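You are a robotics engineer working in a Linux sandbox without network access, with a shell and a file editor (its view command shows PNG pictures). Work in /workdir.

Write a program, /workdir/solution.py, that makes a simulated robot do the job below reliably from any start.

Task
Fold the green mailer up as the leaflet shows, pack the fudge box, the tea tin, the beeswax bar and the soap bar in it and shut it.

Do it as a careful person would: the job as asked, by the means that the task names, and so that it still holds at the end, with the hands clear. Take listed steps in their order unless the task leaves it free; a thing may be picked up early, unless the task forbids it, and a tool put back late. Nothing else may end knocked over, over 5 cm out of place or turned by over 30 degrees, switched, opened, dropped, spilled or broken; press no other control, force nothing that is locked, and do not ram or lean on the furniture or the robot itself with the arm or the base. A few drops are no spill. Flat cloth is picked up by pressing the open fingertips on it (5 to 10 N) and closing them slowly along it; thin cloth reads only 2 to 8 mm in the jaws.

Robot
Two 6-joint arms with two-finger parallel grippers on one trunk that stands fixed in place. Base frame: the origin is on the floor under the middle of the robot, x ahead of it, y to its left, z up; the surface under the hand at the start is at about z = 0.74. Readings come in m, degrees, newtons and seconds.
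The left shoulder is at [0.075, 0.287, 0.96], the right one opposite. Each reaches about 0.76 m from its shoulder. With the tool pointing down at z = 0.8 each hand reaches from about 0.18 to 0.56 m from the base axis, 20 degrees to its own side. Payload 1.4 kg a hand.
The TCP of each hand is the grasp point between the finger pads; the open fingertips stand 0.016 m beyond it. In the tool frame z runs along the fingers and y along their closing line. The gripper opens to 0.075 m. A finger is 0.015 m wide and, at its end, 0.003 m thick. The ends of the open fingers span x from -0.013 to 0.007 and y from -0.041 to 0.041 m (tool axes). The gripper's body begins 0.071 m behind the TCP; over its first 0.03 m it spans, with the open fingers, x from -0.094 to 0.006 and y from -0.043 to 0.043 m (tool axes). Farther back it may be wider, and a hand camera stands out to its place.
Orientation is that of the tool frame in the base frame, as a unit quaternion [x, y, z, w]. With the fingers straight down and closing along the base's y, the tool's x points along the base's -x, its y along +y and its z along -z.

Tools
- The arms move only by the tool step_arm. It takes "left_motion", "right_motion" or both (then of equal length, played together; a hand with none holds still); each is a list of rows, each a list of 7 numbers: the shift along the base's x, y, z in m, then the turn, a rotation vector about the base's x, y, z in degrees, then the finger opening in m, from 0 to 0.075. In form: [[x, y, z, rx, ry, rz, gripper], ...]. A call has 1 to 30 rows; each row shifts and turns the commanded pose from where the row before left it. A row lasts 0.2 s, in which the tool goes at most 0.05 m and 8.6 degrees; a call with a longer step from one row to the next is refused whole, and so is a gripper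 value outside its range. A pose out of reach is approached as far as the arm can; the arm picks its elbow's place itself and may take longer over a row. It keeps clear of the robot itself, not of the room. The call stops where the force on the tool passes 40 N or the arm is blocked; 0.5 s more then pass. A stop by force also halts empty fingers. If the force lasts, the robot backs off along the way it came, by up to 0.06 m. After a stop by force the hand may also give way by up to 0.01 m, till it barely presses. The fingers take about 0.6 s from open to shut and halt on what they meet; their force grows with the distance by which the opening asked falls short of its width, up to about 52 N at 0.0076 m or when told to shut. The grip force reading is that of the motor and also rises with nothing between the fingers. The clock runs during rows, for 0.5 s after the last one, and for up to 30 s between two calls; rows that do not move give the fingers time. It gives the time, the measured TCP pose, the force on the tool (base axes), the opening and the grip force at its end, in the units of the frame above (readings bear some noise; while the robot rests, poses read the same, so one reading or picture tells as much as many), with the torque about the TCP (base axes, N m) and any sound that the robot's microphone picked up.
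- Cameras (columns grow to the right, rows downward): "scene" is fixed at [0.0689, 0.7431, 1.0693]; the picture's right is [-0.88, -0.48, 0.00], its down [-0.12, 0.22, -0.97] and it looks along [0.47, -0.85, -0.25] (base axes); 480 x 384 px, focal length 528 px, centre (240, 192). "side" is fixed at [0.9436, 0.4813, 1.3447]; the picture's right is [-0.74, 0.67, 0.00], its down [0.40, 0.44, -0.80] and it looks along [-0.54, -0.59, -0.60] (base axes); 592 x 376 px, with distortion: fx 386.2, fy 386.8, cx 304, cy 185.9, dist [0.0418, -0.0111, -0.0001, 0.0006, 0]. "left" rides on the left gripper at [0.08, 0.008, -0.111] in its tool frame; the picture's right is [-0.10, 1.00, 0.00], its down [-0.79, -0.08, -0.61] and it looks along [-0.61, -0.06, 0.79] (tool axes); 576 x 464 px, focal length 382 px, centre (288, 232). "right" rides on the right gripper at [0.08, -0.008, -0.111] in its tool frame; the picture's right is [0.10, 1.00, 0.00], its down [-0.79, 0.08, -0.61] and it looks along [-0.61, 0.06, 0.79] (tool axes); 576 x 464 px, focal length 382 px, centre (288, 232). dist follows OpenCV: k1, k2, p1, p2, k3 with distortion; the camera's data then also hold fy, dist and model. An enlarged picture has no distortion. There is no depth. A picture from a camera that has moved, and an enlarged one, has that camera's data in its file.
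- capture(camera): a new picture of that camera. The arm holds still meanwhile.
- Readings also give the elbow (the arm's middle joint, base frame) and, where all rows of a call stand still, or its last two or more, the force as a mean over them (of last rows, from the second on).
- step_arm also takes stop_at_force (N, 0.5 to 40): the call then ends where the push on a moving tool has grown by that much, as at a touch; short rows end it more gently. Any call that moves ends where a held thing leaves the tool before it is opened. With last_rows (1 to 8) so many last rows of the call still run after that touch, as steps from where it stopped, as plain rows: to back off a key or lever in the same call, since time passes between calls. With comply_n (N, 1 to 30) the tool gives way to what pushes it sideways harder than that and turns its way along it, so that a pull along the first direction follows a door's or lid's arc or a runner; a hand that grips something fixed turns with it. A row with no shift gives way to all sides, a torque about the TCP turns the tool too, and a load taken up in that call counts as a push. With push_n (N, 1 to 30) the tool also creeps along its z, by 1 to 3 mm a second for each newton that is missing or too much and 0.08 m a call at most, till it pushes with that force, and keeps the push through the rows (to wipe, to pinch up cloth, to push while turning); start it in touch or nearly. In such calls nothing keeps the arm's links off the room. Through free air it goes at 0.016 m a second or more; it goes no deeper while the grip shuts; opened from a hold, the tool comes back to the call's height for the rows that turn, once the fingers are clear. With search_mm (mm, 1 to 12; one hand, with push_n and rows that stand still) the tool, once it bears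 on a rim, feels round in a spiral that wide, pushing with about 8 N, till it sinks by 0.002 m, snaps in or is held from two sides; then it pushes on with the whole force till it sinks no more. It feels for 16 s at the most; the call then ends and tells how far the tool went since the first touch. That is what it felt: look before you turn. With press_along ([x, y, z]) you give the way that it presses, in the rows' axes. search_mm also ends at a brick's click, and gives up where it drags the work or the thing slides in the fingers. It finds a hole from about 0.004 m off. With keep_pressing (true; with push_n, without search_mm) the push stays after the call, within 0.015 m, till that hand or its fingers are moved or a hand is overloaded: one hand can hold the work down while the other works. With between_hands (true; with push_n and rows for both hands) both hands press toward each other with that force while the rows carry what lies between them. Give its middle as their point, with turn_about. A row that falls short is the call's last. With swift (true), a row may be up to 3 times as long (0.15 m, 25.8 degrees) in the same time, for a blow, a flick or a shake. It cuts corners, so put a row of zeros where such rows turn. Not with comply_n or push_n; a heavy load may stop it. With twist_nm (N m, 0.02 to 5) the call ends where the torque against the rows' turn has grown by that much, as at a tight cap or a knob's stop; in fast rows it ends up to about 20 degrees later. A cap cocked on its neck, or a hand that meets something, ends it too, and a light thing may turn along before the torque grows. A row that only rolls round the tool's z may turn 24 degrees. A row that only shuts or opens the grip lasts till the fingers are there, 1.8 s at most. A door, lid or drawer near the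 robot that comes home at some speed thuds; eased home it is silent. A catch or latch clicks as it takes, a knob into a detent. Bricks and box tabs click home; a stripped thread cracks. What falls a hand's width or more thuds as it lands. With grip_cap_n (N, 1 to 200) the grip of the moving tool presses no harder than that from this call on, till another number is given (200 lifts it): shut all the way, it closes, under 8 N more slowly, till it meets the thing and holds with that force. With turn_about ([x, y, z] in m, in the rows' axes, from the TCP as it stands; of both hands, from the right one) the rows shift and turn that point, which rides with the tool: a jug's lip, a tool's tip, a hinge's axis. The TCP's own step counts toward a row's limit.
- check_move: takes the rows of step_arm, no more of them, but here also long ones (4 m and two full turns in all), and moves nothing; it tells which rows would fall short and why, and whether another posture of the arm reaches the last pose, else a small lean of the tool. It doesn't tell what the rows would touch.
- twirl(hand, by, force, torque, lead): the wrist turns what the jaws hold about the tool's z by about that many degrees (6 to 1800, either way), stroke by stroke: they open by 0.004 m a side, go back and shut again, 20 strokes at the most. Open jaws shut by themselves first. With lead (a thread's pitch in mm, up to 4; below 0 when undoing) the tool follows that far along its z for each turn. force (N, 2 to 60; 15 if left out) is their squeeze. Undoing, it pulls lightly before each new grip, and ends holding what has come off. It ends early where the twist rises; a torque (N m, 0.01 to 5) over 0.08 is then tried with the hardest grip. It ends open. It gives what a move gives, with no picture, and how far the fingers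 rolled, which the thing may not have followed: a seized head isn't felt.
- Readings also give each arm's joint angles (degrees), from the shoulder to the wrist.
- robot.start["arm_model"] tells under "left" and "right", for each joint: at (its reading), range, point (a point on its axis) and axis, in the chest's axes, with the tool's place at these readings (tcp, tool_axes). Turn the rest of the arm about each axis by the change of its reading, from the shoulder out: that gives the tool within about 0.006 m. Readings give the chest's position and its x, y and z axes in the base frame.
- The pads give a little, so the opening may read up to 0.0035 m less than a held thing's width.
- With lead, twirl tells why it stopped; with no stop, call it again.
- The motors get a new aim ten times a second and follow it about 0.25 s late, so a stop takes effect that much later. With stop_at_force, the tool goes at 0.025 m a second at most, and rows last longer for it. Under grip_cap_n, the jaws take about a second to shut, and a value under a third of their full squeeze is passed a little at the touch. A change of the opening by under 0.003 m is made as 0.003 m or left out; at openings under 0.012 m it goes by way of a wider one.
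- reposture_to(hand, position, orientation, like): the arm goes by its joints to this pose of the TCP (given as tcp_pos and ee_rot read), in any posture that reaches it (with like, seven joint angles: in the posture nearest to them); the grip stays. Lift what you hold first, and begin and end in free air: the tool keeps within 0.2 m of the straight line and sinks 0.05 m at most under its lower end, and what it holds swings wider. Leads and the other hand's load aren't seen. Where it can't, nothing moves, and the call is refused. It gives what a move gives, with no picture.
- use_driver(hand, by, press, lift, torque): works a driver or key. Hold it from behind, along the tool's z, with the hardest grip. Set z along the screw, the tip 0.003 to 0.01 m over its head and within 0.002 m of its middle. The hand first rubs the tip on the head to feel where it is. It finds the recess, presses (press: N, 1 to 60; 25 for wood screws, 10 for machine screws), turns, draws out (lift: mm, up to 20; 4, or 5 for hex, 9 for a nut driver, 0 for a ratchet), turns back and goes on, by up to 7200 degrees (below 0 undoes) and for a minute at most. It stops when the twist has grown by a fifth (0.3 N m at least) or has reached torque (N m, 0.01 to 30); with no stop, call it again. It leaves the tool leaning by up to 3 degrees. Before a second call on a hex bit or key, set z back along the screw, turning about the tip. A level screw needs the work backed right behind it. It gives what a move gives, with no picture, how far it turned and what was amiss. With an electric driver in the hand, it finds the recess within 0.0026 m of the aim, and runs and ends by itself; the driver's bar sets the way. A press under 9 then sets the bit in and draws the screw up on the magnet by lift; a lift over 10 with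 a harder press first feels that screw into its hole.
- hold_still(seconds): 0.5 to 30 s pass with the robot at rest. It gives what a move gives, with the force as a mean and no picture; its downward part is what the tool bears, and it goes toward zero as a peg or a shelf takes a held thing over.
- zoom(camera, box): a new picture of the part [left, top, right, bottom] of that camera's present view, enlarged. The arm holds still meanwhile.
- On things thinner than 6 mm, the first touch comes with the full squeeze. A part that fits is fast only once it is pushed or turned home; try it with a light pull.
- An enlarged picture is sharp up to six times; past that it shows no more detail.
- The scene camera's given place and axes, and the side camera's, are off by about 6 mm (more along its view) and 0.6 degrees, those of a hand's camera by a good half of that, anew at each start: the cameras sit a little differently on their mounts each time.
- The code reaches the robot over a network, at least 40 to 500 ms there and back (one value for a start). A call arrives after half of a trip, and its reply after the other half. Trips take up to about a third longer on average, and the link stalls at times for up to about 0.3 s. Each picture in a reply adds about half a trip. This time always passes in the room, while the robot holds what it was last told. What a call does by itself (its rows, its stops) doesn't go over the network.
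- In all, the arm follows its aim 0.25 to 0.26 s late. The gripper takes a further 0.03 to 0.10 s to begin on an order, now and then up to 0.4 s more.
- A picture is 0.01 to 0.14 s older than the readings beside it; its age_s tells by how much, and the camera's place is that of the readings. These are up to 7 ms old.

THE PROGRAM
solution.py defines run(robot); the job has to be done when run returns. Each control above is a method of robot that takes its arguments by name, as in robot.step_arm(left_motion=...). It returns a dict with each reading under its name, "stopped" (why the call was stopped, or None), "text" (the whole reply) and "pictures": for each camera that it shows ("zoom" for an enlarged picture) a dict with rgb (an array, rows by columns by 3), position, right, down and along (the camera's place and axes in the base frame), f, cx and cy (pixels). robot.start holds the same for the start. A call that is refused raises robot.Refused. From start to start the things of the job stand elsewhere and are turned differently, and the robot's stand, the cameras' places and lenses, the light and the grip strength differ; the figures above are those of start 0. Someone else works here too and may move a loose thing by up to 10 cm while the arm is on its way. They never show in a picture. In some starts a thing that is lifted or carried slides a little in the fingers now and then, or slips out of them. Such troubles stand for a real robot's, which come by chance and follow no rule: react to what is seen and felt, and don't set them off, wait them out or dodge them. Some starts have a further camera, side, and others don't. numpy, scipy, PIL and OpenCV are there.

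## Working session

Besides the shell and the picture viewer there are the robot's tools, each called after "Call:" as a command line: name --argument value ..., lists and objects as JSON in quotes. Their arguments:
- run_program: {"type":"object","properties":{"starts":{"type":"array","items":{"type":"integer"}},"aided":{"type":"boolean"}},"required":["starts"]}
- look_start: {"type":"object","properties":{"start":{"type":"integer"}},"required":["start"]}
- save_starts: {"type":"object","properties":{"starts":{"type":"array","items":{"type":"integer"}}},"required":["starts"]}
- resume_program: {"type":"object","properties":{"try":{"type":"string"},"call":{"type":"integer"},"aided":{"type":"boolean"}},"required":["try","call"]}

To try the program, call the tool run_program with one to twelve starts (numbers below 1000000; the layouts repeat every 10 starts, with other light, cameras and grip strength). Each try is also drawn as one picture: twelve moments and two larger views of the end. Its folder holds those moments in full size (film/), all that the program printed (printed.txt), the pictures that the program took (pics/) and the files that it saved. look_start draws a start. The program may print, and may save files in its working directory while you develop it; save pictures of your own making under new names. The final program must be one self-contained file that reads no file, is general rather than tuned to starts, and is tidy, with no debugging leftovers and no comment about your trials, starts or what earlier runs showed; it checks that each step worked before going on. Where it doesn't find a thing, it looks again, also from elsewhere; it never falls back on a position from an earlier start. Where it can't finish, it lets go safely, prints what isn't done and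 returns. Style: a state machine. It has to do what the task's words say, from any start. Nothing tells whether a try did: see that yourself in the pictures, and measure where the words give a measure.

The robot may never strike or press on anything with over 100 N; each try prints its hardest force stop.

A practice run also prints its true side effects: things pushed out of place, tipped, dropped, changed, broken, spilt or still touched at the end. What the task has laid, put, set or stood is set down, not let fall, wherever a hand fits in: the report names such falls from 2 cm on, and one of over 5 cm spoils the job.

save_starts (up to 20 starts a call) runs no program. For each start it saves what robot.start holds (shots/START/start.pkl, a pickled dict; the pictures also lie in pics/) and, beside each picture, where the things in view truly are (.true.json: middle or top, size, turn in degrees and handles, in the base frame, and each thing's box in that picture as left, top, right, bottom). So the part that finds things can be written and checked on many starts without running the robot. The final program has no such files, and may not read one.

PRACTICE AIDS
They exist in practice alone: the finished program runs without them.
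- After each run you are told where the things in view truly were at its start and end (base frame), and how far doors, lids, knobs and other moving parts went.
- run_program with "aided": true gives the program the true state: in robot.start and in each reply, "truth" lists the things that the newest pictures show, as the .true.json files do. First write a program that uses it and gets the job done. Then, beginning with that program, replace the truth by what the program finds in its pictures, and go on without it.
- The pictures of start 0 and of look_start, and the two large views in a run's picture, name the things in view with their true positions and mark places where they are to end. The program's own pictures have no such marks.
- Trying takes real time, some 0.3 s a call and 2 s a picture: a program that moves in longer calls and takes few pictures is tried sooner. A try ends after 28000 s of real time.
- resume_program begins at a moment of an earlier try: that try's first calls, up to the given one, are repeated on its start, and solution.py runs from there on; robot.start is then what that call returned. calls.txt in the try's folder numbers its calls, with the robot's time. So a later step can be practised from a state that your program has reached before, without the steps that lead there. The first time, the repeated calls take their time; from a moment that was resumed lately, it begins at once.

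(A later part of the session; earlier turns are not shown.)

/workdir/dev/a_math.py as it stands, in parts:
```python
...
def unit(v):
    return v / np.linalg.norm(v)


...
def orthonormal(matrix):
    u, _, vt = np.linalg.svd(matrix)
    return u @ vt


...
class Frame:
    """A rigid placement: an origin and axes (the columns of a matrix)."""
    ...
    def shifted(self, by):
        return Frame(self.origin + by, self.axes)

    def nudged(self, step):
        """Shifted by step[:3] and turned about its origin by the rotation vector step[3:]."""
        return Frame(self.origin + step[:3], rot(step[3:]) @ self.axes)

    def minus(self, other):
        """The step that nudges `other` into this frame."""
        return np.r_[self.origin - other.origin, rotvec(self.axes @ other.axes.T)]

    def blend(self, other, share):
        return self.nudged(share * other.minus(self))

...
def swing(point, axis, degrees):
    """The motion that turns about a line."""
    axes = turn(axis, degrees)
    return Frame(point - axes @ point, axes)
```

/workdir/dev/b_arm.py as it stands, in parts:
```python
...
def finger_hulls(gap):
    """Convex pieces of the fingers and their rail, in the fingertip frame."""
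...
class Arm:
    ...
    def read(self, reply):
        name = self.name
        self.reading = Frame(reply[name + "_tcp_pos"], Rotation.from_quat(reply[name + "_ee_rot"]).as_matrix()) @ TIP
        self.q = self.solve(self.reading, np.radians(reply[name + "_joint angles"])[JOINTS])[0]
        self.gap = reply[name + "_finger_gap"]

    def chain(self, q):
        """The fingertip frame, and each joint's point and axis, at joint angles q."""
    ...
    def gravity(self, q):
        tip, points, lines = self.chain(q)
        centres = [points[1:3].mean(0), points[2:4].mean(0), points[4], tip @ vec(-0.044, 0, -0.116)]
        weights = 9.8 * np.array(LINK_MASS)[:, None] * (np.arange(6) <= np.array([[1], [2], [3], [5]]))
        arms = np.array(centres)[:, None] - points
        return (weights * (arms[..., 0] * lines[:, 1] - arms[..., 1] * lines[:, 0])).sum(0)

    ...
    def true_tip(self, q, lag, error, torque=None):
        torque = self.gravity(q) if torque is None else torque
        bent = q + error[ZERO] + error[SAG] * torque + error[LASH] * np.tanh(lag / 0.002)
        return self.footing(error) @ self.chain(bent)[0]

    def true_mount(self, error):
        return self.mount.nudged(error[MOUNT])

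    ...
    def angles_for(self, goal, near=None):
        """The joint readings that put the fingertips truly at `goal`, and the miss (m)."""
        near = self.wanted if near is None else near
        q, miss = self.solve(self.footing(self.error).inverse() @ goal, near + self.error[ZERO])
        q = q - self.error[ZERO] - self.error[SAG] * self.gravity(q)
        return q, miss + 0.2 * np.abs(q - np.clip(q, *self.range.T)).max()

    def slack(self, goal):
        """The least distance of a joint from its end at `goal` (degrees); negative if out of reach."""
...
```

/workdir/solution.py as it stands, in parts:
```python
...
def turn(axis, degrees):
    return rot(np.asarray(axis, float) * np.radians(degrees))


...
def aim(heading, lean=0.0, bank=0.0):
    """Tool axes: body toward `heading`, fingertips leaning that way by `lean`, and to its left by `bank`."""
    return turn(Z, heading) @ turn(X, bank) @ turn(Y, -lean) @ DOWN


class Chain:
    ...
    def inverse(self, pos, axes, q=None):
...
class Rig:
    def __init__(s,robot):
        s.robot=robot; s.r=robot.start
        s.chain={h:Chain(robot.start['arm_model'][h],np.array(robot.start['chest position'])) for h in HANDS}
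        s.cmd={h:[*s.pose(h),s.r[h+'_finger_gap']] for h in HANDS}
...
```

View /tmp/a.png

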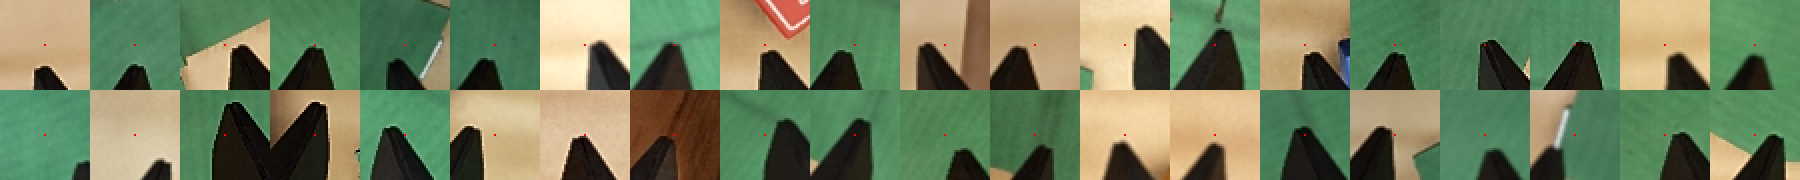

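```bash
cd /workdir/dev; cat > c_mailer.py <<'E'


# ---------------------------------------------------------------- the mailer
# Its frame: the origin under the middle of the floor, x to its right side, y toward the lid.

TABLE = 0.74
CARD = 2.9 * MM
FRONT_Y, BACK_Y, SIDE_X, EAR_X, WALL = -0.0665, 0.0665, 0.1083, 0.105, 0.0632
LID_Y, TUCK_Y, WING_X = 0.1297, 0.259, 0.0972


def mirrored(half):
    return half + [(-x, y) for x, y in half[::-1] if x]


def panel_table():
    """Each panel's name, parent, a point of its crease, the way it extends, and its outline (mm)."""
    panels = [
        ("floor", None, (0, 0), (0, 1), mirrored([(108.3, -66.5), (108.3, 66.5)])),
        ("front", "floor", (0, -66.5), (0, -1), mirrored(
            [(0, -118.5), (4, -119.3), (7.8, -121.7), (10.2, -125.3), (11, -129.5), (105.3, -129.5), (105.3, -66.5)])),
        ("back", "floor", (0, 66.5), (0, 1), mirrored([(105.3, 66.5), (105.3, 129.7)])),
        ("lid", "back", (0, 129.7), (0, 1), mirrored([(97.2, 129.7), (97.2, 259.3)])),
        ("tuck", "lid", (0, 259.3), (0, 1), mirrored(
            [(92, 259.3), (92, 296), (90.5, 303.5), (86, 310), (79.5, 314.3), (72, 315.8)]))]
    ear = [(105.3, 69.5), (163.5, 69.5), (166.5, 72.5), (166.5, 112), (143, 124.5), (105.3, 126.8)]
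    wing = [(97.2, 131.4), (104, 132.5), (112, 136.5), (120, 142.3), (128, 150.5), (135, 159.5),
            (150.3, 187), (150.3, 234), (97.2, 252.8)]
    for hand, s in SIDE.items():
        for name, parent, crease, outline in (
                ("front ear", "front", 105.3, [(x, -y) for x, y in ear]),
                ("back ear", "back", 105.3, ear),
                ("outer", "floor", 108.3, [(108.3, -68), (171.4, -68), (171.4, 68), (108.3, 68)]),
                ("top", hand + " outer", 171.4, [(171.4, -64.5), (177.8, -64.2), (177.8, 64.2), (171.4, 64.5)]),
                ("inner", hand + " top", 177.8, [(177.8, -64.2), (238.5, -61), (238.5, 61), (177.8, 64.2)]),
                ("wing", "lid", 97.2, wing)):
            panels.append((f"{hand} {name}", parent, (-s * crease, 0), (-s, 0), [(-s * x, y) for x, y in outline]))
    return panels


class Pattern:
    """The die-cut shape: which panel lies where, and points along all edges."""
    CELL, CORNER, SPACING = 0.25 * MM, vec(-0.26, -0.15), 2 * MM

    def __init__(self):
        table = panel_table()
        self.names = [row[0] for row in table]
        self.parent = [self.names.index(row[1]) if row[1] else -1 for row in table]
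        self.crease = np.array([(x * MM, y * MM, CARD / 2) for _, _, (x, y), _, _ in table])
        self.axis = np.array([np.cross(vec(*row[3], 0), Z) for row in table])
        self.outlines = [np.array(row[4]) * MM for row in table]
        self.moves_with = np.eye(len(table), dtype=bool)
        for k, parent in enumerate(self.parent[1:], 1):
            self.moves_with[k] |= self.moves_with[parent]
        slots = [np.array([(99.3, 20.8), (104, 20.8), (104, 48.3), (99.3, 48.3)]) * [a * MM, b * MM]
                 for a in (1, -1) for b in (1, -1)]
        loops = [(k, loop, k) for k, loop in enumerate(self.outlines)] + [(0, loop, -1) for loop in slots]
        self.map = np.zeros((1920, 2080), np.uint8)
        for _, loop, fill in loops:
            corners = np.int32(np.round(((loop - self.CORNER) / self.CELL - 0.5) * 16))
            cv2.fillPoly(self.map, [corners], fill + 1, shift=4)
        rows = []
        for k, loop, fill in loops:
            following = np.roll(loop, -1, 0)
            winding = np.sign(np.sum(loop[:, 0] * following[:, 1] - loop[:, 1] * following[:, 0]))
            for a, b in zip(loop, following):
                count = int(np.ceil(np.linalg.norm(b - a) / self.SPACING))
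                out = unit(vec(b[1] - a[1], a[0] - b[0])) * (winding if fill >= 0 else -winding)
                rows += [(*(a + (b - a) * (i + 0.5) / count), *out, k) for i in range(count)]
        rows = np.array(rows)
        self.edge, self.outward, self.owner = rows[:, :2], rows[:, 2:4], rows[:, 4].astype(int)
        self.neighbour = self.panel_at(self.edge + 0.6 * MM * self.outward)

    def panel_at(self, xy):
        """The panel's index at points of the flat blank, -1 beside it."""
        cell = np.clip((xy - self.CORNER) / self.CELL, 0, vec(2079, 1919)).astype(int)
        return self.map[cell[..., 1], cell[..., 0]].astype(int) - 1


PATTERN = Pattern()


class Mailer:
    """The mailer's place and the angles of its creases (degrees; 90 is folded)."""

    def __init__(self, frame, angles=None):
        self.frame = frame
        self.angles = dict.fromkeys(PATTERN.names, 0.0) | (angles or {})

    def bent(self, angles):
        return Mailer(self.frame, self.angles | angles)

    def panels(self):
        """For each panel, the motion that takes its flat place to its place in the room."""
        frames = [self.frame]
        for k, name in enumerate(PATTERN.names[1:], 1):
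            frames.append(frames[PATTERN.parent[k]] @ swing(PATTERN.crease[k], PATTERN.axis[k], self.angles[name]))
        return frames

    def panel(self, name):
        return self.panels()[PATTERN.names.index(name)]

    def visible_edges(self, eye):
        """Edge points of the faces seen from `eye`: places, outward directions, tangents and panels."""
        frames = self.panels()
        origins, axes = np.array([f.origin for f in frames]), np.array([f.axes for f in frames])
        eyes = np.einsum("kji,kj->ki", axes, eye - origins)
        facing = eyes[:, 2] > CARD / 2
        keep = (PATTERN.neighbour < 0) | (facing[PATTERN.neighbour] != facing[PATTERN.owner])
        owner, outward = PATTERN.owner[keep], PATTERN.outward[keep]
        local = np.c_[PATTERN.edge[keep], CARD * facing[owner]]
        points = np.einsum("nij,nj->ni", axes[owner], local) + origins[owner]
        sight = points - eye
        seen = np.abs((sight * axes[owner, :, 2]).sum(1)) > 0.1 * np.linalg.norm(sight, axis=1)
        for k in range(len(frames)):
            rays = sight @ axes[k]
            share = (CARD / 2 - eyes[k, 2]) / np.where(np.abs(rays[:, 2]) < 1e-9, 1e-9, rays[:, 2])
            hit = PATTERN.panel_at(eyes[k, :2] + share[:, None] * rays[:, :2]) == k
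            seen &= ~(hit & (share > 0) & (share < 0.998) & (owner != k))
        plane = axes[owner[seen], :, :2]
        return (points[seen], np.einsum("nij,nj->ni", plane, outward[seen]),
                np.einsum("nij,nj->ni", plane, outward[seen][:, ::-1] * [-1, 1]), owner[seen])
E
cat > d_vision.py <<'E'


# ---------------------------------------------------------------- seeing

def camera_frame(picture):
    return Frame(picture["position"], orthonormal(np.c_[picture["right"], picture["down"], picture["along"]]))


class View:
    """A picture, the camera's place, and how well that place is known (m, radians)."""

    def __init__(self, picture, frame, spread):
        self.rgb, self.f, self.centre = picture["rgb"], picture["f"], vec(picture["cx"], picture["cy"])
        self.frame, self.spread = frame, np.repeat(spread, 3)
        self.hidden = np.zeros(self.rgb.shape[:2], np.uint8)
        colours = self.rgb.astype(np.float32)
        self.green = cv2.GaussianBlur(colours[..., 1] - np.maximum(colours[..., 0], colours[..., 2]), (0, 0), 0.7)

    def project(self, points):
        local = self.frame.inverse() @ points
        return local[..., :2] / np.maximum(local[..., 2:], 0.005) * self.f + self.centre

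    def on_plane(self, pixels, height):
        rays = np.c_[(np.atleast_2d(pixels) - self.centre) / self.f, np.ones(len(np.atleast_2d(pixels)))] @ self.frame.axes.T
        return self.frame.origin + rays * (height - self.frame.origin[2]) / np.minimum(rays[:, 2:], -1e-3)

    def sample(self, image, points):
        """The image's values at a grid of points in the room, and where they are in sight."""
        x, y = np.float32(np.moveaxis(self.project(points) - 0.5, -1, 0))
        seen = cv2.remap(1 - self.hidden, x, y, cv2.INTER_NEAREST) > 0
        return cv2.remap(image, x, y, cv2.INTER_LINEAR), seen

    def hide(self, hulls, margin):
        mask = np.zeros_like(self.hidden)
        for hull in hulls:
            if ((self.frame.inverse() @ hull)[:, 2] > 0.005).any():
                cv2.fillConvexPoly(mask, cv2.convexHull(np.int32(np.clip(self.project(hull), -9999, 9999))), 1)
        self.hidden |= cv2.dilate(mask, cv2.getStructuringElement(cv2.MORPH_ELLIPSE, (2 * margin + 1,) * 2))

    def green_edges(self):
        """Points where green ends, with the directions that lead out of it."""
        box = np.ones((7, 7), np.uint8)
        high, low = cv2.dilate(self.green, box), cv2.erode(self.green, box)
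        excess = self.green - (high + np.minimum(low, 0)) / 2
        inside = np.uint8((excess > 0) & (high > 12) & (self.green > 3))
        rim = inside > cv2.erode(inside, cv2.getStructuringElement(cv2.MORPH_CROSS, (3, 3)))
        rim &= (low < 0.3 * high) & (self.hidden == 0)
        y, x = np.nonzero(rim[3:-3, 3:-3])
        y, x = y + 3, x + 3
        slope = np.c_[cv2.Sobel(self.green, cv2.CV_32F, 1, 0)[y, x], cv2.Sobel(self.green, cv2.CV_32F, 0, 1)[y, x]] / 8
        steep = np.linalg.norm(slope, axis=1) + 1e-6
        out = -slope / steep[:, None]
        return np.c_[x, y] + 0.5 + out * np.clip(excess[y, x] / steep, -1, 1.2)[:, None], out


COARSE = (30, 20, 12, 8, 5, 3, 2, 1.5, 1, 1, 1)
FINE = COARSE[3:]


def edge_terms(view, edges, mailer, scale):
    """Match a view's green edges with the mailer's: weights, misses and their slopes by each unknown."""
    pixels, normals = edges
    points, outward, tangent, owner = mailer.visible_edges(view.frame.origin)
    spots = view.project(points)
    along = view.project(points + 1e-4 * tangent) - spots
    length = np.linalg.norm(along, axis=1, keepdims=True) + 1e-12
    across = along[:, ::-1] * [-1, 1] / length
    across *= np.sign(((view.project(points + 1e-4 * outward) - spots) * across).sum(1))[:, None]
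    stress = 2 * max(scale, 5)
    k = cKDTree(np.c_[spots, across * stress]).query(np.c_[pixels, normals * stress])[1]
    points, across, offset = points[k], across[k], pixels - spots[k]
    miss = (offset * across).sum(1)
    aside = np.maximum(np.abs((offset * along[k] / length[k]).sum(1)) - length[k, 0] * PATTERN.SPACING / 2e-4, 0)
    weight = ((normals * across).sum(1) > 0.7) / (1 + (miss ** 2 + aside ** 2) / (1.5 * scale) ** 2) ** 2
    local = view.frame.inverse() @ points
    depth = np.maximum(local[:, 2:], 0.005)
    slope = np.c_[across / depth, -(across * local[:, :2]).sum(1, keepdims=True) / depth ** 2] @ view.frame.axes.T * view.f
    creases = [np.cross(f.axes @ axis, points - f @ crease)
               for f, axis, crease in zip(mailer.panels(), PATTERN.axis, PATTERN.crease)]
    by_angles = np.einsum("kni,ni->nk", np.array(creases), slope) * PATTERN.moves_with[owner[k]]
    by_mailer = np.c_[slope, np.cross(points - mailer.frame.origin, slope), by_angles]
    return weight, miss, by_mailer, -np.c_[slope, np.cross(points - view.frame.origin, slope)]


def fit(views, mailer, place=(1e-6,) * 6, creases=None, scales=FINE):
    """Adjust the mailer and the views' cameras, each within its spread, till the edges agree.

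    Returns the mailer, the share of edges explained in each view, and the information matrix.
    """
    first, frames, names = mailer, [v.frame for v in views], PATTERN.names
    own = 6 + len(names)
    spread = np.r_[place, np.radians([(creases or {}).get(n, 1e-4) for n in names]), *[v.spread for v in views]]
    edges = [v.green_edges() for v in views]
    for scale in scales:
        information, shares = np.zeros((len(spread),) * 2), []
        pull = -np.r_[mailer.frame.minus(first.frame), np.radians([mailer.angles[n] - first.angles[n] for n in names]),
                      *[v.frame.minus(f) for v, f in zip(views, frames)]] / spread ** 2
        for i, view in enumerate(views):
            weight, miss, by_mailer, by_camera = edge_terms(view, edges[i], mailer, scale)
            shares.append(weight.sum() / max(len(weight), 100))
            columns = np.r_[:own, own + 6 * i:own + 6 * i + 6]
            slopes = np.c_[by_mailer, by_camera]
            weighted = slopes.T * weight / (8 * scale ** 2)
            information[np.ix_(columns, columns)] += weighted @ slopes
            pull[columns] += weighted @ miss
        step = spread * np.linalg.solve(information * spread * spread[:, None] + np.eye(len(spread)), pull * spread)
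        mailer = Mailer(mailer.frame.nudged(step[:6]),
                        {n: mailer.angles[n] + d for n, d in zip(names, np.degrees(step[6:own]))})
        for view, nudge in zip(views, step[own:].reshape(-1, 6)):
            view.frame = view.frame.nudged(nudge)
    return mailer, shares, information


def table_grid(cell):
    """Points of the table's plane in front of the robot; rows run along y."""
    x, y = np.meshgrid(np.arange(-0.1, 1.0, cell), np.arange(-0.75, 0.75, cell))
    return np.stack([x, y, np.full_like(x, TABLE + CARD)], -1)


def search_blank(views):
    """The flat blank's rough place, and the share of it that the views bear out."""
    cell = 0.005
    grid = table_grid(cell)
    votes, counts = np.zeros(grid.shape[:2], np.float32), 1e-6
    for view in views:
        colours = view.rgb.astype(np.float32)
        wood = colours[..., 0] - colours[..., 2] > 0.15 * colours[..., 0] + 8
        vote, seen = view.sample(np.where(view.green > 10, 1, np.where(wood, -1, 0)).astype(np.float32), grid)
        votes, counts = votes + vote * seen, counts + np.abs(vote) * seen
    votes = np.float32(votes / np.maximum(counts, 1))
    offsets = np.stack(np.meshgrid(*[np.arange(-70, 71) * cell] * 2), -1)
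    best = (-np.inf, None)
    for yaw in range(-180, 180, 3):
        shape = np.float32(PATTERN.panel_at(offsets @ turn(Z, yaw)[:2, :2]) >= 0)
        _, score, _, (column, row) = cv2.minMaxLoc(cv2.filter2D(votes, -1, shape / shape.sum(), borderType=cv2.BORDER_CONSTANT))
        if score > best[0]:
            best = (score, Frame((*grid[row, column, :2], TABLE), turn(Z, yaw)))
    return Mailer(best[1]), best[0]


def fingertip_marks(gap):
    return np.array([(0.0055, side * (gap / 2 + 0.0012), 0) for side in (1, -1)])


def find_fingertips(view, expected):
    """The pixels of the two fingertips' ends, or None where they do not stand out."""
    light, found = view.rgb.max(2).astype(np.float32), []
    for x, y in np.int32(expected):
        patch = cv2.resize(light[y - 32:y + 40, x - 32:x + 32], None, fx=4, fy=4, interpolation=cv2.INTER_LINEAR)
        dark, bright = np.percentile(patch, 4), np.percentile(patch, 55)
        solid = cv2.morphologyEx(np.uint8(patch < (dark + bright) / 2), cv2.MORPH_OPEN, np.ones((9, 9), np.uint8))
        _, labels, stats, _ = cv2.connectedComponentsWithStats(solid)
        if bright < dark + 50 or len(stats) < 2:
            return None
        rows, columns = np.nonzero(labels == 1 + np.argmax(stats[1:, cv2.CC_STAT_AREA]))
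        end = columns[rows < rows.min() + 12]
        if rows.min() < 4 or np.ptp(end) > 56:
            return None
        found.append((x - 32 + (end.mean() + 0.5) / 4, y - 32 + rows.min() / 4))
    return np.array(found)
E
cat > e_rig.py <<'E'


# ---------------------------------------------------------------- the robot

class Trouble(Exception):
    """A step did not work."""


class Stop:
    """A point on a hand's way: the fingertips' frame, their opening, and the force they should exert."""

    def __init__(self, frame, grip=None, force=(0, 0, 0)):
        self.frame, self.grip, self.force = frame, grip, vec(*force)


class Rig:
    """Moves the arms by their true fingertip frames, and takes pictures with corrected cameras."""

    def __init__(self, robot):
        self.robot = robot
        self.arms = {name: Arm(name, robot.start) for name in SIDE}
        self.left, self.right = self.arms.values()
        self.fixed = {name: {k: v for k, v in picture.items() if k != "rgb"} | {"size": picture["rgb"].shape[1::-1]}
                      for name, picture in robot.start["pictures"].items() if name not in SIDE}
        self.corrections = {name: np.zeros(6) for name in self.fixed}
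        self.sense = {name: np.zeros(6) for name in SIDE}
        self.sounds = []

    def absorb(self, reply):
        self.reply = reply
        for arm in self.arms.values():
            arm.read(reply)

    def row(self, arm):
        """The rows that take the arm's command to what is wanted now."""
        jacobian = arm.jacobian(arm.wanted)[1]
        command = arm.wanted + arm.trim + DRAG * self.sense[arm.name] + jacobian[:3].T @ arm.force / STIFFNESS
        arm.command = np.clip(command, arm.range[:, 0] + 0.005, arm.range[:, 1] - 0.005)
        frame = arm.chain(arm.command)[0]
        step = (frame @ TIP.inverse()).minus(arm.sent @ TIP.inverse())
        arm.sent = frame
        return np.r_[step[:3], np.degrees(step[3:]), arm.grip]

    def send(self, rows, **options):
        """Play rows (for each hand a list of equal length), splitting steps that are too long."""
        played = {name: [] for name in rows}
        for steps in zip(*rows.values()):
            parts = int(max(max(np.linalg.norm(s[:3]) / 0.048, np.linalg.norm(s[3:6]) / 8.4) for s in steps)) + 1
            for name, step in zip(rows, steps):
                played[name] += [[*map(float, step[:6] / parts), float(step[6])]] * parts
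        for i in range(0, len(next(iter(played.values()))), 30):
            reply = self.robot.step_arm(**{name + "_motion": r[i:i + 30] for name, r in played.items()}, **options)
            self.absorb(reply)
            if reply["stopped"]:
                for name in rows:
                    arm = self.arms[name]
                    arm.sent, arm.command, arm.wanted, arm.force = arm.reading, arm.q.copy(), arm.q.copy(), np.zeros(3)
                raise Trouble(f"the arm stopped: {reply['stopped']}")

    def move(self, ways, speed=0.15, rest=1, **options):
        """Take each arm through its stops; the arms pass their stops together. `speed` is in m/s."""
        ways = {arm: way if isinstance(way, list) else [way] for arm, way in ways.items()}
        plans = {arm: [] for arm in ways}
        lasts = {arm: Stop(arm.goal, arm.grip, arm.force) for arm in ways}
        for stops in zip(*ways.values()):
            count = 1
            for last, stop in zip(lasts.values(), stops):
                step = stop.frame.minus(last.frame)
                length = max(np.linalg.norm(step[:3]), 0.2 * np.linalg.norm(step[3:]), 0.003 * np.linalg.norm(stop.force - last.force))
                count = max(count, int(np.ceil(length / (0.2 * speed) - 0.05)))
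            for arm, stop in zip(ways, stops):
                last, plan = lasts[arm], plans[arm]
                grip = last.grip if stop.grip is None else stop.grip
                for share in np.arange(1, count + 1) / count:
                    q, miss = arm.angles_for(last.frame.blend(stop.frame, share), plan[-1][0] if plan else None)
                    if miss > 0.004 and share == 1:
                        raise Trouble(f"the {arm.name} hand cannot reach {stop.frame.origin.round(3)}")
                    plan.append((q, grip, last.force + share * (stop.force - last.force)))
                lasts[arm] = Stop(stop.frame, grip, stop.force)
        rows = {}
        for arm, plan in plans.items():
            rows[arm.name] = []
            for q, arm.grip, arm.force in plan + plan[-1:] * rest:
                self.sense[arm.name] = np.clip(self.sense[arm.name] + (q - arm.wanted) / 0.004, -1, 1)
                arm.wanted = q
                rows[arm.name].append(self.row(arm))
        self.send(rows, **options)

    def settle(self, *arms, within=0.001):
        """In free air: correct the commands till the fingertips are where they are wanted."""
        for _ in range(4):
            rows = {}
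            for arm in arms:
                miss = arm.tip.minus(arm.goal)
                if np.linalg.norm(miss[:3]) > within or np.linalg.norm(miss[3:]) > 15 * within:
                    short, sense = arm.wanted - arm.q, self.sense[arm.name]
                    off = np.abs(short) > 0.001
                    reverse = off & (sense * short < 0)
                    arm.trim += np.clip(short * off * np.where(reverse, 0.4, 0.9), -0.02, 0.02)
                    sense[off] = np.sign(short[off])
                    rows[arm.name] = [self.row(arm), self.row(arm)]
            if not rows:
                return
            self.send(rows)

    def grip(self, arm, opening, **options):
        arm.grip = opening
        self.send({arm.name: [self.row(arm)] * 1}, **options)

    def look(self, arm):
        """A view from the arm's own camera; it notes the joints, for learning the arm's errors."""
        picture = self.robot.capture(camera=arm.name)["pictures"][arm.name]
        arm.q = arm.solve(camera_frame(picture) @ arm.mount.inverse(), arm.q)[0]
        view = View(picture, arm.tip @ arm.true_mount(arm.error), (0.0015, np.radians(0.3)))
        view.q, view.lag, view.gap = arm.q.copy(), arm.command - arm.q, arm.gap
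        view.hide(arm.tip @ finger_hulls(arm.gap), 16)
        return view

    def watch(self, name, points=None):
        """A view from a fixed camera, enlarged to hold `points`."""
        camera = self.fixed[name]
        frame = camera_frame(camera).nudged(self.corrections[name])
        box = np.r_[0, 0, camera["size"]]
        if points is not None:
            local = frame.inverse() @ points
            pixels = local[:, :2] / np.maximum(local[:, 2:], 0.05) * camera["f"] + [camera["cx"], camera["cy"]]
            low, high = np.maximum(pixels.min(0) - 8, 0), np.minimum(pixels.max(0) + 8, camera["size"])
            if (high - low > 20).all():
                box = np.r_[low, high]
        picture = self.robot.zoom(camera=name, box=[int(b) for b in box])["pictures"]["zoom"]
        return View(picture, frame, (0.001, np.radians(0.1)))
E
cat > f_calib.py <<'E'


# ---------------------------------------------------------------- learning the arms' errors

class Survey:
    """Views of the flat blank, from which the errors of the arms and the fixed cameras are found."""
    SCATTER = np.r_[[0.0004] * 3, [0.0015] * 3]
    FIXED_SPREAD = np.r_[[0.007] * 3, np.radians([0.6] * 3)]

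    def __init__(self, rig):
        self.rig, self.places, self.sights = rig, [], []
        self.tips = {name: [] for name in SIDE}

    def begin(self, mailer):
        """The blank lies in a new place from here on."""
        self.places.append(mailer.frame)

    def add(self, name, view, scales=COARSE):
        """Find a view's camera from the blank in it; tells whether that worked."""
        if name in SIDE:
            arm = self.rig.arms[name]
            tips = find_fingertips(view, view.project(arm.tip @ fingertip_marks(view.gap)))
            if tips is not None:
                self.tips[name].append((view.gap, (tips - view.centre) / view.f))
        view.spread = np.repeat([0.02, 0.06], 3)
        _, (share,), information = fit([view], Mailer(self.places[-1]), scales=scales)
        if share < (0.5 if name in SIDE else 0.25):
            return False
        covariance = np.linalg.inv(information[-6:, -6:] + np.eye(6)) + np.diag(self.SCATTER ** 2)
        root = np.linalg.cholesky(np.linalg.inv(covariance)).T
        posture = (view.q, view.lag, self.rig.arms[name].gravity(view.q)) if name in SIDE else None
        self.sights.append((name, len(self.places) - 1, self.places[-1].inverse() @ view.frame, root, posture))
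        return True

    def count(self, name):
        return sum(sight[0] == name for sight in self.sights)

    def misses(self, name, error, places):
        """How far one camera's sights are from what the error terms predict, in spreads."""
        arm, rows = self.rig.arms.get(name), []
        if arm:
            mount = arm.true_mount(error)
            rows.append(error / ERROR_SPREAD)
            if self.tips[name]:
                gap, seen = (np.median(values, 0) for values in zip(*self.tips[name]))
                local = mount.inverse() @ fingertip_marks(gap)
                rows.append((local[:, :2] / local[:, 2:] - seen).ravel() / 0.0015)
        else:
            frame = camera_frame(self.rig.fixed[name]).nudged(error)
            rows.append(error / self.FIXED_SPREAD)
        for camera, place, relative, root, posture in self.sights:
            if camera == name:
                if arm:
                    frame = arm.true_tip(posture[0], posture[1], error, posture[2]) @ mount
                miss = root @ frame.minus(places[place] @ relative)
                rows.append(miss / (1 + miss @ miss / 40) ** 0.25)
        return np.concatenate(rows)

    def solve(self):
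        """Find all errors and the blank's places together; returns the blank's last place."""
        rig = self.rig
        for _ in range(4):
            errors = {name: arm.error for name, arm in rig.arms.items()} | rig.corrections
            shared = 3 * len(self.places)
            size = shared + sum(map(len, errors.values()))
            normal, pull, at = np.diag([1 / 0.1 ** 2] * shared + [0.0] * (size - shared)), np.zeros(size), shared
            spans = {}
            for name, error in errors.items():
                def misses(step, name=name, error=error):
                    return self.misses(name, error + step[shared:], self.moved(step[:shared]))
                now = misses(np.zeros(shared + len(error)))
                slopes = np.array([misses(step) - now for step in np.eye(shared + len(error)) * 1e-6]) / 1e-6
                spans[name] = np.r_[at:at + len(error)]
                columns, at = np.r_[:shared, spans[name]], at + len(error)
                normal[np.ix_(columns, columns)] += slopes @ slopes.T
                pull[columns] -= slopes @ now
            step = np.linalg.solve(normal, pull)
            self.places = self.moved(step[:shared])
            for name, error in errors.items():
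                error += step[spans[name]]
            if np.abs(step).max() < 3e-4:
                break
        return Mailer(self.places[-1])

    def moved(self, steps):
        return [place.nudged(vec(x, y, 0, 0, 0, a)) for place, (x, y, a) in zip(self.places, steps.reshape(-1, 3))]
E
cat > z_dev.py <<'E'


# ---------------------------------------------------------------- development aids
import pickle, os, time, traceback
np.set_printoptions(precision=1, suppress=True, linewidth=200)
LOG = open('log.txt', 'w')
def P(*a): print(*[np.round(x, 2) if isinstance(x, float) else x for x in a], file=LOG, flush=True)
class Spy:
    def __init__(s, robot, n=0): s.robot, s.n, s.start, s.Refused, s.truth, s.last = robot, n, robot.start, robot.Refused, robot.start.get('truth'), robot.start
    def __getattr__(s, name):
        def call(**k):
            r = getattr(s.robot, name)(**k); s.n += 1; s.last = r
            if 'truth' in r: s.truth = r['truth']
            extra = [l for l in r['text'].split('\n') if not l.startswith(('left_', 'right_', 'time_s', 'chest', 'truth')) and 'joints allow' not in l]
            if extra and name not in ('zoom', 'capture'): P('   [%d]' % s.n, ' | '.join(extra)[:400])
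            return r
        return call
def true_mailer(spy):
    T = {t['name']: t for t in spy.truth}; m = T['green mailer']
    A = {}
    for n, t in T.items():
        if 'now' in t: A[n[13:].replace('lid wing', 'wing').replace('wall top', 'top').replace(' wall', '').replace(' flap', '')] = t['now']
    return m, A
def T(spy, tag=''):
    if spy.truth:
        m, A = true_mailer(spy); P('[%d]' % spy.n, tag, m['centre'], m['yaw'], 'tilt', m['tilt'], {k: round(v) for k, v in A.items() if abs(v) > 0.7})
def overlay(view, mailer, name):
    im = view.rgb.copy(); im[view.hidden > 0] = im[view.hidden > 0] * 0.8 + 30
    for x, y in view.project(mailer.visible_edges(view.frame.origin)[0]):
        if abs(x) < 2000 and abs(y) < 2000: cv2.circle(im, (int(x), int(y)), 0, (255, 0, 255), -1)
    cv2.imwrite(name + '.png', im[..., ::-1])
def dump(job, spy, name):
    r = job.rig.robot; job.rig.robot = None
    pickle.dump((spy.n, flatten(job)), open(name + '.pkl', 'wb')); job.rig.robot = r
    P('checkpoint', name, 'call', spy.n)
import io
class _Pk(pickle.Pickler):
    def persistent_id(s, o):
        if isinstance(o, type) and globals().get(o.__name__) is o and o.__module__ == Frame.__module__: return o.__name__
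    def reducer_override(s, o):
        if type(o).__module__ == Frame.__module__ and globals().get(type(o).__name__) is type(o): return object.__new__, (type(o),), o.__dict__
        return NotImplemented
class _Un(pickle.Unpickler):
    def persistent_load(s, n): return globals()[n]
def flatten(o): b = io.BytesIO(); _Pk(b).dump(o); return b.getvalue()
def load(path, robot=None):
    import glob
    n, b = pickle.load(open(glob.glob('/workdir/runs/' + path + '.pkl')[0], 'rb')); job = _Un(io.BytesIO(b)).load()
    if robot is None: return job
    spy = job.rig.robot = Spy(robot, n); return job, spy
def state(arm, M=None):
    t, g = arm.tip, arm.goal
    if M is not None: t, g = M.inverse() @ t, M.inverse() @ g
    return f'{arm.name[0]} at {t.origin * 1000} miss {t.minus(g)[:3] * 1000} {np.degrees(t.minus(g)[3:])} gap {arm.gap * 1000:.1f}'
E
cat > e2.py <<'E'
class Job: pass
def park(arm): return Stop(Frame((0.3,arm.side*0.42,0.93),aim(0)),OPEN)
def survey_frames(arm,mailer):
    s=arm.side; out=[]
    for hd,lean,bank,h,dx,dy in [(-45,-10,0,.18,0,0),(-90,0,15,.12,-.04,.08),(-125,10,-15,.08,0,-.04),(-70,25,-10,.1,.05,0),(-10,15,20,.08,-.04,-.06),(30,0,-15,.1,.02,.08),(0,-15,0,.07,-.05,.1),(-60,0,-25,.07,.06,.1)]:
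        A=aim(s*hd,lean,s*bank); d=A@vec(-0.36,0,0.93); c=vec(*(mailer.frame.origin[:2]+[dx,s*dy]),TABLE)
        off=A@arm.mount.origin; eye=c+d*(h+off[2])/d[2]; f=Frame(eye-off,A)
        for k in range(12):
            if arm.slack(f)>4 and f.origin[0]<0.56: out.append(f); break
            f=f.shifted(0.015*unit((vec(0.3,s*0.15,0)-f.origin)*[1,1,0]))
    return out
def run(robot):
    spy=Spy(robot); job=Job(); rig=job.rig=Rig(spy); t0=time.process_time()
    rig.move({a:park(a) for a in rig.arms.values()})
    views={n:rig.watch(n) for n in rig.fixed}
    m,score=search_blank(list(views.values())); P(m.frame.origin*1000,m.frame.yaw,score,time.process_time()-t0); T(spy)
    sv=job.survey=Survey(rig); sv.begin(m)
    for n in rig.fixed:
        v=rig.watch(n,m.frame@np.c_[PATTERN.edge,0*PATTERN.owner]); P(n,sv.add(n,v)); overlay(v,m,'o_'+n)
    m=sv.solve(); P(m.frame.origin*1000,m.frame.yaw)
    for arm in rig.arms.values():
        for i,f in enumerate(survey_frames(arm,m)):
            rig.move({arm:Stop(f)},rest=2); P(state(arm)); rig.settle(arm); P('    ',state(arm),np.degrees(arm.trim))
            v=rig.look(arm); f0=v.frame; ok=sv.add(arm.name,v); e=(v.frame@arm.true_mount(arm.error).inverse()).minus(f0@arm.true_mount(arm.error).inverse())
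            P('    ',ok,'pred err',e[:3]*1000,np.degrees(e[3:])); 
            m=sv.solve()
        P(np.degrees(arm.error[ZERO]),np.degrees(arm.error[SAG])*10,np.degrees(arm.error[LASH])*10,arm.error[BASE]*1000,arm.error[MOUNT]*1000,len(sv.tips[arm.name]))
        rig.move({arm:park(arm)})
    job.mailer=m; P(m.frame.origin*1000,m.frame.yaw,time.process_time()-t0)
    dump(job,spy,'cal')
E
cat > build.sh <<'E'
cd /workdir/dev; cat [a-y]_*.py z_dev.py "$@" > ../solution.py
E
sh build.sh e2.py
```

```text
(no output)
```

Call:
run_program --starts '[4]' --aided true

```text
start 4: the program ran to its end; ended at 102 s after 70 calls; force stops 0; side effects: none; picture: runs/006_start4/film.png
truly, at the start (base frame, m): green mailer middle [0.433, -0.01, 0.741], turned -111.0 degrees; fudge box middle [0.356, 0.246, 0.749], turned -53.0 degrees; green mailer inside top [0.436, -0.011, 0.743], turned -111.0 degrees; tea tin middle [0.486, 0.392, 0.749], turned 112.0 degrees; beeswax bar middle [0.4, -0.333, 0.748], turned -3.0 degrees; soap bar middle [0.68, -0.422, 0.749], turned 9.0 degrees; green mailer left front ear middle [0.392, 0.151, 0.741], turned to -0.0 degrees (shut 90.0, open 0.0); green mailer front wall middle [0.342, 0.026, 0.741], turned to 0.0 degrees (shut 90.0, open 0.0); green mailer left outer wall middle [0.484, 0.121, 0.741], turned to 0.0 degrees (shut 90.0, open 0.0); green mailer left wall top middle [0.496, 0.153, 0.741], turned to 0.0 degrees (shut 90.0, open 0.0); green mailer right front ear middle [0.293, -0.1, 0.741], turned to -0.0 degrees (shut 90.0, open 0.0); green mailer left inner wall middle [0.509, 0.185, 0.741], turned to 0.0 degrees (shut 90.0, open 0.0); green mailer right outer wall middle [0.382, -0.14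, 0.741], turned to 0.0 degrees (shut 90.0, open 0.0); green mailer right wall top middle [0.369, -0.173, 0.741], turned to 0.0 degrees (shut 90.0, open 0.0); green mailer right inner wall middle [0.357, -0.204, 0.741], turned to 0.0 degrees (shut 90.0, open 0.0); green mailer left back ear middle [0.572, 0.081, 0.741], turned to 0.0 degrees (shut 90.0, open 0.0)
truly, at the end (base frame, m): green mailer middle [0.433, -0.01, 0.741], turned -111.0 degrees; fudge box middle [0.356, 0.246, 0.749], turned -53.0 degrees; green mailer inside top [0.436, -0.011, 0.743], turned -111.0 degrees; tea tin middle [0.486, 0.392, 0.749], turned 112.0 degrees; beeswax bar middle [0.4, -0.333, 0.748], turned -3.0 degrees; soap bar middle [0.68, -0.422, 0.749], turned 9.0 degrees; green mailer right inner wall middle [0.357, -0.204, 0.741], turned to 0.0 degrees (shut 90.0, open 0.0); green mailer right wall top middle [0.369, -0.173, 0.741], turned to 0.0 degrees (shut 90.0, open 0.0); green mailer left front ear middle [0.392, 0.151, 0.741], turned to -0.0 degrees (shut 90.0, open 0.0); green mailer right outer wall middle [0.382, -0.14, 0.741], turned to 0.0 degrees (shut 90.0, open 0.0); green mailer right back ear middle [0.474, -0.17, 0.741], turned to 0.0 degrees (shut 90.0, open 0.0); green mailer left inner wall middle [0.509, 0.185, 0.741], turned to 0.0 degrees (shut 90.0, open 0.0); green mailer right front ear middle [0.293, -0.1, 0.741], turned to -0.0 degrees (shut 90.0, open 0.0); green mailer left wall top middle [0.496, 0.153, 0.741], turned to 0.0 degrees (shut 90.0, open 0.0); green mailer left outer wall middle [0.484, 0.121, 0.741], turned to 0.0 degrees (shut 90.0, open 0.0); green mailer right lid wing middle [0.571, -0.193, 0.741], turned to 0.0 degrees (shut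 90.0, open 0.0)
truly, parts that move: green mailer left front ear turns from 90 (shut) to 0 (open) degrees: -0 at the start, -0 to -0 on the way, -0 at the end; green mailer front wall turns from 90 (shut) to 0 (open) degrees: 0 at the start, 0 to 0 on the way, 0 at the end; green mailer left outer wall turns from 90 (shut) to 0 (open) degrees: 0 at the start, 0 to 0 on the way, 0 at the end; green mailer left wall top turns from 90 (shut) to 0 (open) degrees: 0 at the start, 0 to 0 on the way, 0 at the end; green mailer right front ear turns from 90 (shut) to 0 (open) degrees: -0 at the start, -0 to -0 on the way, -0 at the end; green mailer left inner wall turns from 90 (shut) to 0 (open) degrees: 0 at the start, 0 to 0 on the way, 0 at the end; green mailer right outer wall turns from 90 (shut) to 0 (open) degrees: 0 at the start, 0 to 0 on the way, 0 at the end; green mailer right wall top turns from 90 (shut) to 0 (open) degrees: 0 at the start, 0 to 0 on the way, 0 at the end
```

```bash
cd /workdir/runs/006*; cat log.txt
```

```text
[430. -30. 740.] -111.0 0.97 0.56
[3]  [0.433, -0.01, 0.741] -111.0 tilt 0 {}
scene True
side True
[429.6  -7.7 740. ] -111.27
l at [328.9 110.6 920.5] miss [-0.5 -0.6  0.5] [-0.3 -0.3  0.5] gap 75.0
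     l at [328.9 110.6 920.5] miss [-0.5 -0.6  0.5] [-0.3 -0.3  0.5] gap 75.0 [0. 0. 0. 0. 0. 0.]
     True pred err [ 0.8 14.2 -4.7] [2.6 2.6 1.4]
l at [349.2  91.7 858.6] miss [-0.6  1.3 -1.4] [0.5 0.3 0.2] gap 75.0
     l at [350.1  90.2 859.4] miss [ 0.3 -0.2 -0.6] [-0.2 -0.2 -0.2] gap 75.0 [ 0.  -0.4  0.2 -0.4 -0.  -0.1]
     True pred err [-0.3 17.  -8.7] [2.2 2.2 0.6]
l at [386.7  37.7 823.2] miss [ 1.4 -2.4  3.2] [-0.8 -0.7 -0.2] gap 75.0
     l at [385.5  39.5 819.9] miss [ 0.2 -0.5 -0.2] [-0.1  0.   0.1] gap 75.0 [-0.1  0.5 -0.4  0.2 -0.1 -0.1]
     True pred err [ 0.2  8.5 -2.9] [1.5 0.7 0.4]
l at [465.1  55.7 832.4] miss [-2.3  0.6 -7.6] [0.7 1.1 0. ] gap 75.0
     l at [467.7  55.2 839.6] miss [ 0.3  0.1 -0.4] [-0.2 -0.2 -0. ] gap 75.0 [-0.2 -0.5 -0.  -0.2 -0.2 -0.2]
     True pred err [-3.2  1.7 -3.6] [0.4 0.6 0.2]
l at [347.1 -67.8 820.7] miss [-1.2  1.7  0.7] [-0.1  0.4  0.1] gap 75.0
     l at [348.3 -67.7 817.1] miss [ 0.   1.8 -2.9] [ 0.7  0.2 -0.1] gap 75.0 [ 0.   0.7 -0.9  0.6  0.1 -0.2]
     True pred err [-1.1  1.8 -0.4] [0.5 0.4 0.1]
l at [432.8  87.2 834.2] miss [ 0.6  2.4 -5.7] [ 0.7  0.8 -0.1] gap 75.0
     l at [432.2  84.7 839.9] miss [-0.  -0.1 -0.1] [-0.   0.5  0.3] gap 75.0 [ 0.1 -0.4 -0.1  0.1 -0.2  0.1]
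     True pred err [-0.5 -1.7 -0.1] [-0.  -0.1  0.1]
l at [403.1  84.9 816. ] miss [ 2.6 -0.3  5.9] [-0.6 -0.7  0.2] gap 75.0
     l at [401.   85.7 809.5] miss [ 0.5  0.6 -0.6] [ 0.2  0.1 -0.2] gap 75.0 [ 0.2  0.4 -0.2  0.1  0.   0.1]
     True pred err [0.5 1.5 2.3] [-1.   0.7  0.1]
l at [405.9 125.8 804.1] miss [-3.2  0.1 -6. ] [ 0.6  0.7 -0.4] gap 75.0
     l at [409.7 125.2 810.4] miss [ 0.6 -0.5  0.4] [-0.1 -0.3 -0.2] gap 75.0 [ 0.  -0.8 -0.1 -0.2 -0.2  0. ]
     True pred err [ 0.4 -1.   0.7] [ 0.4  0.3 -0.1]
[ 0.   0.  -0.1  3.9 -0.7  1. ] [ 0.   0.4  0.7  5.5  1.7 -0. ] [-1.  -0.5  0.5 -0.5 -0.2  0.5] [ 13.9   7.2  -2.8  10.5 -13.7  -0.5] [-2.8 -0.2  5.7 -2.4  1.1 -4.6] 7
r at [ 332.8 -107.4  921.3] miss [-1.2  0.6  1.3] [ 0.4 -0.  -0.2] gap 75.0
     r at [ 334.3 -107.7  919.8] miss [ 0.3  0.4 -0.2] [0.  0.1 0.2] gap 75.0 [ 0.   0.4 -0.3  0.1  0.1 -0.1]
     True pred err [ 2.2  5.3 -4. ] [1.7 0.8 1.4]
r at [ 347.7 -102.9  857.5] miss [ 0.8 -0.6 -2.5] [-0.4  0.6  0.1] gap 75.0
     r at [ 346.3 -102.4  859.4] miss [-0.6 -0.  -0.6] [-0.  -0.1 -0.1] gap 75.0 [ 0.2 -0.3  0.2 -0.3  0.3 -0. ]
     True pred err [ 1.4 -1.1 -2.4] [-0.3  0.8  1. ]
r at [389.6 -37.9 823.6] miss [0.8 1.8 3.6] [ 0.1 -0.9  0.4] gap 75.0
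     r at [389.3 -39.1 820.6] miss [0.5 0.6 0.6] [ 0.1  0.  -0.1] gap 75.0 [-0.1  0.3 -0.1 -0.  -0.1 -0. ]
     True pred err [ 0.8  0.4 -2.1] [ 0.4 -0.5  0.1]
r at [463.5 -66.4 832.6] miss [-2.5 -1.  -7.4] [-0.4  1.1  0.2] gap 75.0
     r at [465.9 -65.4 840.3] miss [-0.1  0.   0.2] [ 0.2 -0.4 -0.4] gap 75.0 [-0.1 -0.7  0.3 -0.4 -0.1  0.2]
     True pred err [-1.3 -0.4 -1.5] [-0.2  0.7  0.6]
r at [348.3  59.1 826.4] miss [-0.5  1.8  6.4] [ 1.1 -0.3 -0.2] gap 75.0
     r at [348.5  56.6 819.3] miss [-0.3 -0.7 -0.8] [-0.1 -0.1 -0.1] gap 75.0 [-0.1  0.6 -0.6  0.2  0.2  0. ]
     True pred err [-1.2  0.5  0.6] [-0.2 -0.6  0. ]
r at [ 434.6 -102.   833.2] miss [ 0.7 -2.8 -6.8] [-0.7  0.5 -0.4] gap 75.0
     r at [433.6 -99.6 839.1] miss [-0.3 -0.3 -0.9] [-0.3  0.1 -0.2] gap 75.0 [-0.  -0.2 -0.5  0.4 -0.1  0. ]
     True pred err [-1.8 -0.2 -0.2] [ 0.1 -0.1 -0.2]
r at [402.5 -97.4 815.6] miss [0.9 0.7 5.6] [ 0.3 -0.6 -0.4] gap 75.0
     r at [400.  -97.3 806. ] miss [-1.7  0.8 -4. ] [-0.1  0.5  0. ] gap 75.0 [ 0.1  0.1 -0.5  0.2 -0.1 -0.1]
     True pred err [ 0.9 -1.7  1.8] [0.7 1.1 0.1]
r at [ 406.9 -131.   808.3] miss [-0.1  0.7 -1.7] [ 0.1  0.1 -0.1] gap 75.0
     r at [ 407.5 -132.4  810.7] miss [ 0.5 -0.7  0.7] [-0.1  0.1 -0. ] gap 75.0 [-0.  -0.4 -0.5  0.3  0.1 -0. ]
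     True pred err [-0.2  1.2  0.5] [0.1 0.1 0.5]
[-0.2  0.4 -0.1 -0.5 -2.1 -2.8] [0.  0.4 0.8 6.7 0.6 0. ] [-0.3 -0.9 -0.2 -0.5 -0.6 -0.8] [ -1.4   0.8  -1.5   1.2 -20.   -4.2] [-4.8 -1.8  1.5  0.5  0.4  4.9] 7
[428.3  -6.6 740. ] -111.25 5.22
checkpoint cal call 70
```

```bash
cd /workdir/dev; cat > /tmp/g3.py <<'E'
import glob,pickle
for f in sorted(glob.glob('/workdir/dev/[a-f]_*.py')): exec(open(f).read())
np.set_printoptions(precision=2,suppress=True,linewidth=200)
st,out=pickle.load(open(glob.glob('/workdir/runs/005*/out.pkl')[0],'rb'))
for h in SIDE:
  a=Arm(h,st); L=[];T=[];S=[];prev=None; F=[]; Q=[]
  q00=a.q.copy()
  for o in out:
    if o['h']!=h: continue
    a.read(o['r']); q=a.solve(camera_frame(o['pic'])@a.mount.inverse(),a.q)[0]; c=Frame(o['cmd'][0],o['cmd'][1])@TIP; qc=a.solve(c,q)[0]
    if prev is not None:
        q1=a.solve(prev.blend(c,0.8),q)[0]; S.append(np.clip((qc-q1)/0.01,-1,1)); L.append(np.degrees(qc-q)); T.append(a.gravity(q)); Q.append(q)
    prev=c
  L,T,S,Q=map(np.array,(L,T,S,Q)); print('tau0',a.gravity(q00))
  for j in range(6):
    A=np.c_[S[:,j],T[:,j],np.ones(len(L))]; x=np.linalg.lstsq(A,L[:,j],rcond=1e-6)[0]
    A2=np.c_[S[:,j],Q[:,j],np.ones(len(L))]; x2=np.linalg.lstsq(A2,L[:,j],rcond=1e-6)[0]
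    print(h,j,x,'res %.2f'%np.std(L[:,j]-A@x),'| q:',x2,'%.2f'%np.std(L[:,j]-A2@x2))
  print(np.c_[S[:,1],T[:,1],L[:,1],S[:,2],T[:,2],L[:,2]][:10].T)
E
python3 /tmp/g3.py
```

```text
tau0 [ 0.    6.88  4.81  0.25 -0.    0.  ]
left 0 [ 0.23  0.   -0.18] res 0.13 | q: [ 0.19  0.18 -0.29] 0.13
left 1 [ 0.79 -0.09  1.08] res 0.36 | q: [ 0.81 -0.84  0.8 ] 0.35
left 2 [ 0.5  -0.44  1.71] res 0.43 | q: [ 0.57 -0.07 -0.3 ] 0.44
left 3 [0.38 0.07 0.01] res 0.37 | q: [ 0.38 -0.04  0.08] 0.37
left 4 [ 0.37 -0.91 -0.02] res 0.20 | q: [ 0.38  0.43 -0.7 ] 0.20
left 5 [   0.48 -418.76   -0.1 ] res 0.20 | q: [ 0.46  0.05 -0.13] 0.20
[[-1.    1.    1.    1.    1.   -1.    1.    1.   -1.    1.  ]
 [ 7.83  7.8   8.28  9.99 11.43  8.26  8.71 10.75  7.4  10.36]
 [-0.94  0.77  0.95  0.59  0.93 -0.81  0.67  1.02 -0.65  0.77]
 [ 1.    1.   -1.   -1.   -1.    1.   -1.   -1.    1.   -1.  ]
 [ 4.43  4.47  5.07  4.53  5.08  4.44  4.76  5.02  4.54  5.03]
 [ 0.59  0.26 -0.77 -0.13 -0.94  0.47 -0.31 -0.88  0.31 -0.4 ]]
tau0 [0.   5.93 4.75 0.23 0.01 0.  ]
right 0 [ 0.16  0.   -0.32] res 0.19 | q: [ 0.16  0.03 -0.33] 0.19
right 1 [ 0.84 -0.14  0.97] res 0.35 | q: [ 0.84 -0.78  0.21] 0.36
right 2 [ 0.43  0.61 -2.42] res 0.61 | q: [ 0.47 -0.89  2.03] 0.57
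right 3 [ 0.28 -0.25 -0.21] res 0.31 | q: [ 0.29  0.07 -0.42] 0.32
right 4 [ 0.38 -0.88 -0.06] res 0.19 | q: [ 0.38  0.43 -0.74] 0.19
right 5 [   0.58 -227.59   -0.21] res 0.17 | q: [ 0.5   0.15 -0.2 ] 0.15
[[-1.    1.   -1.    1.    1.    1.   -0.92  1.    1.   -1.  ]
 [ 7.74  7.86  6.63  7.69  8.5   9.07  7.18  7.97  8.36  4.56]
 [-0.8   1.17 -0.31  0.58  0.62  0.57 -0.51  0.87  0.6  -0.84]
 [ 1.    1.    1.   -1.    1.   -1.    1.   -1.    0.73  1.  ]
 [ 4.75  4.36  4.49  4.68  3.91  5.13  4.52  5.18  5.13  5.42]
 [ 0.58  0.35 -0.03 -0.34  0.67  0.41  0.65 -0.68  0.78  1.33]]
```

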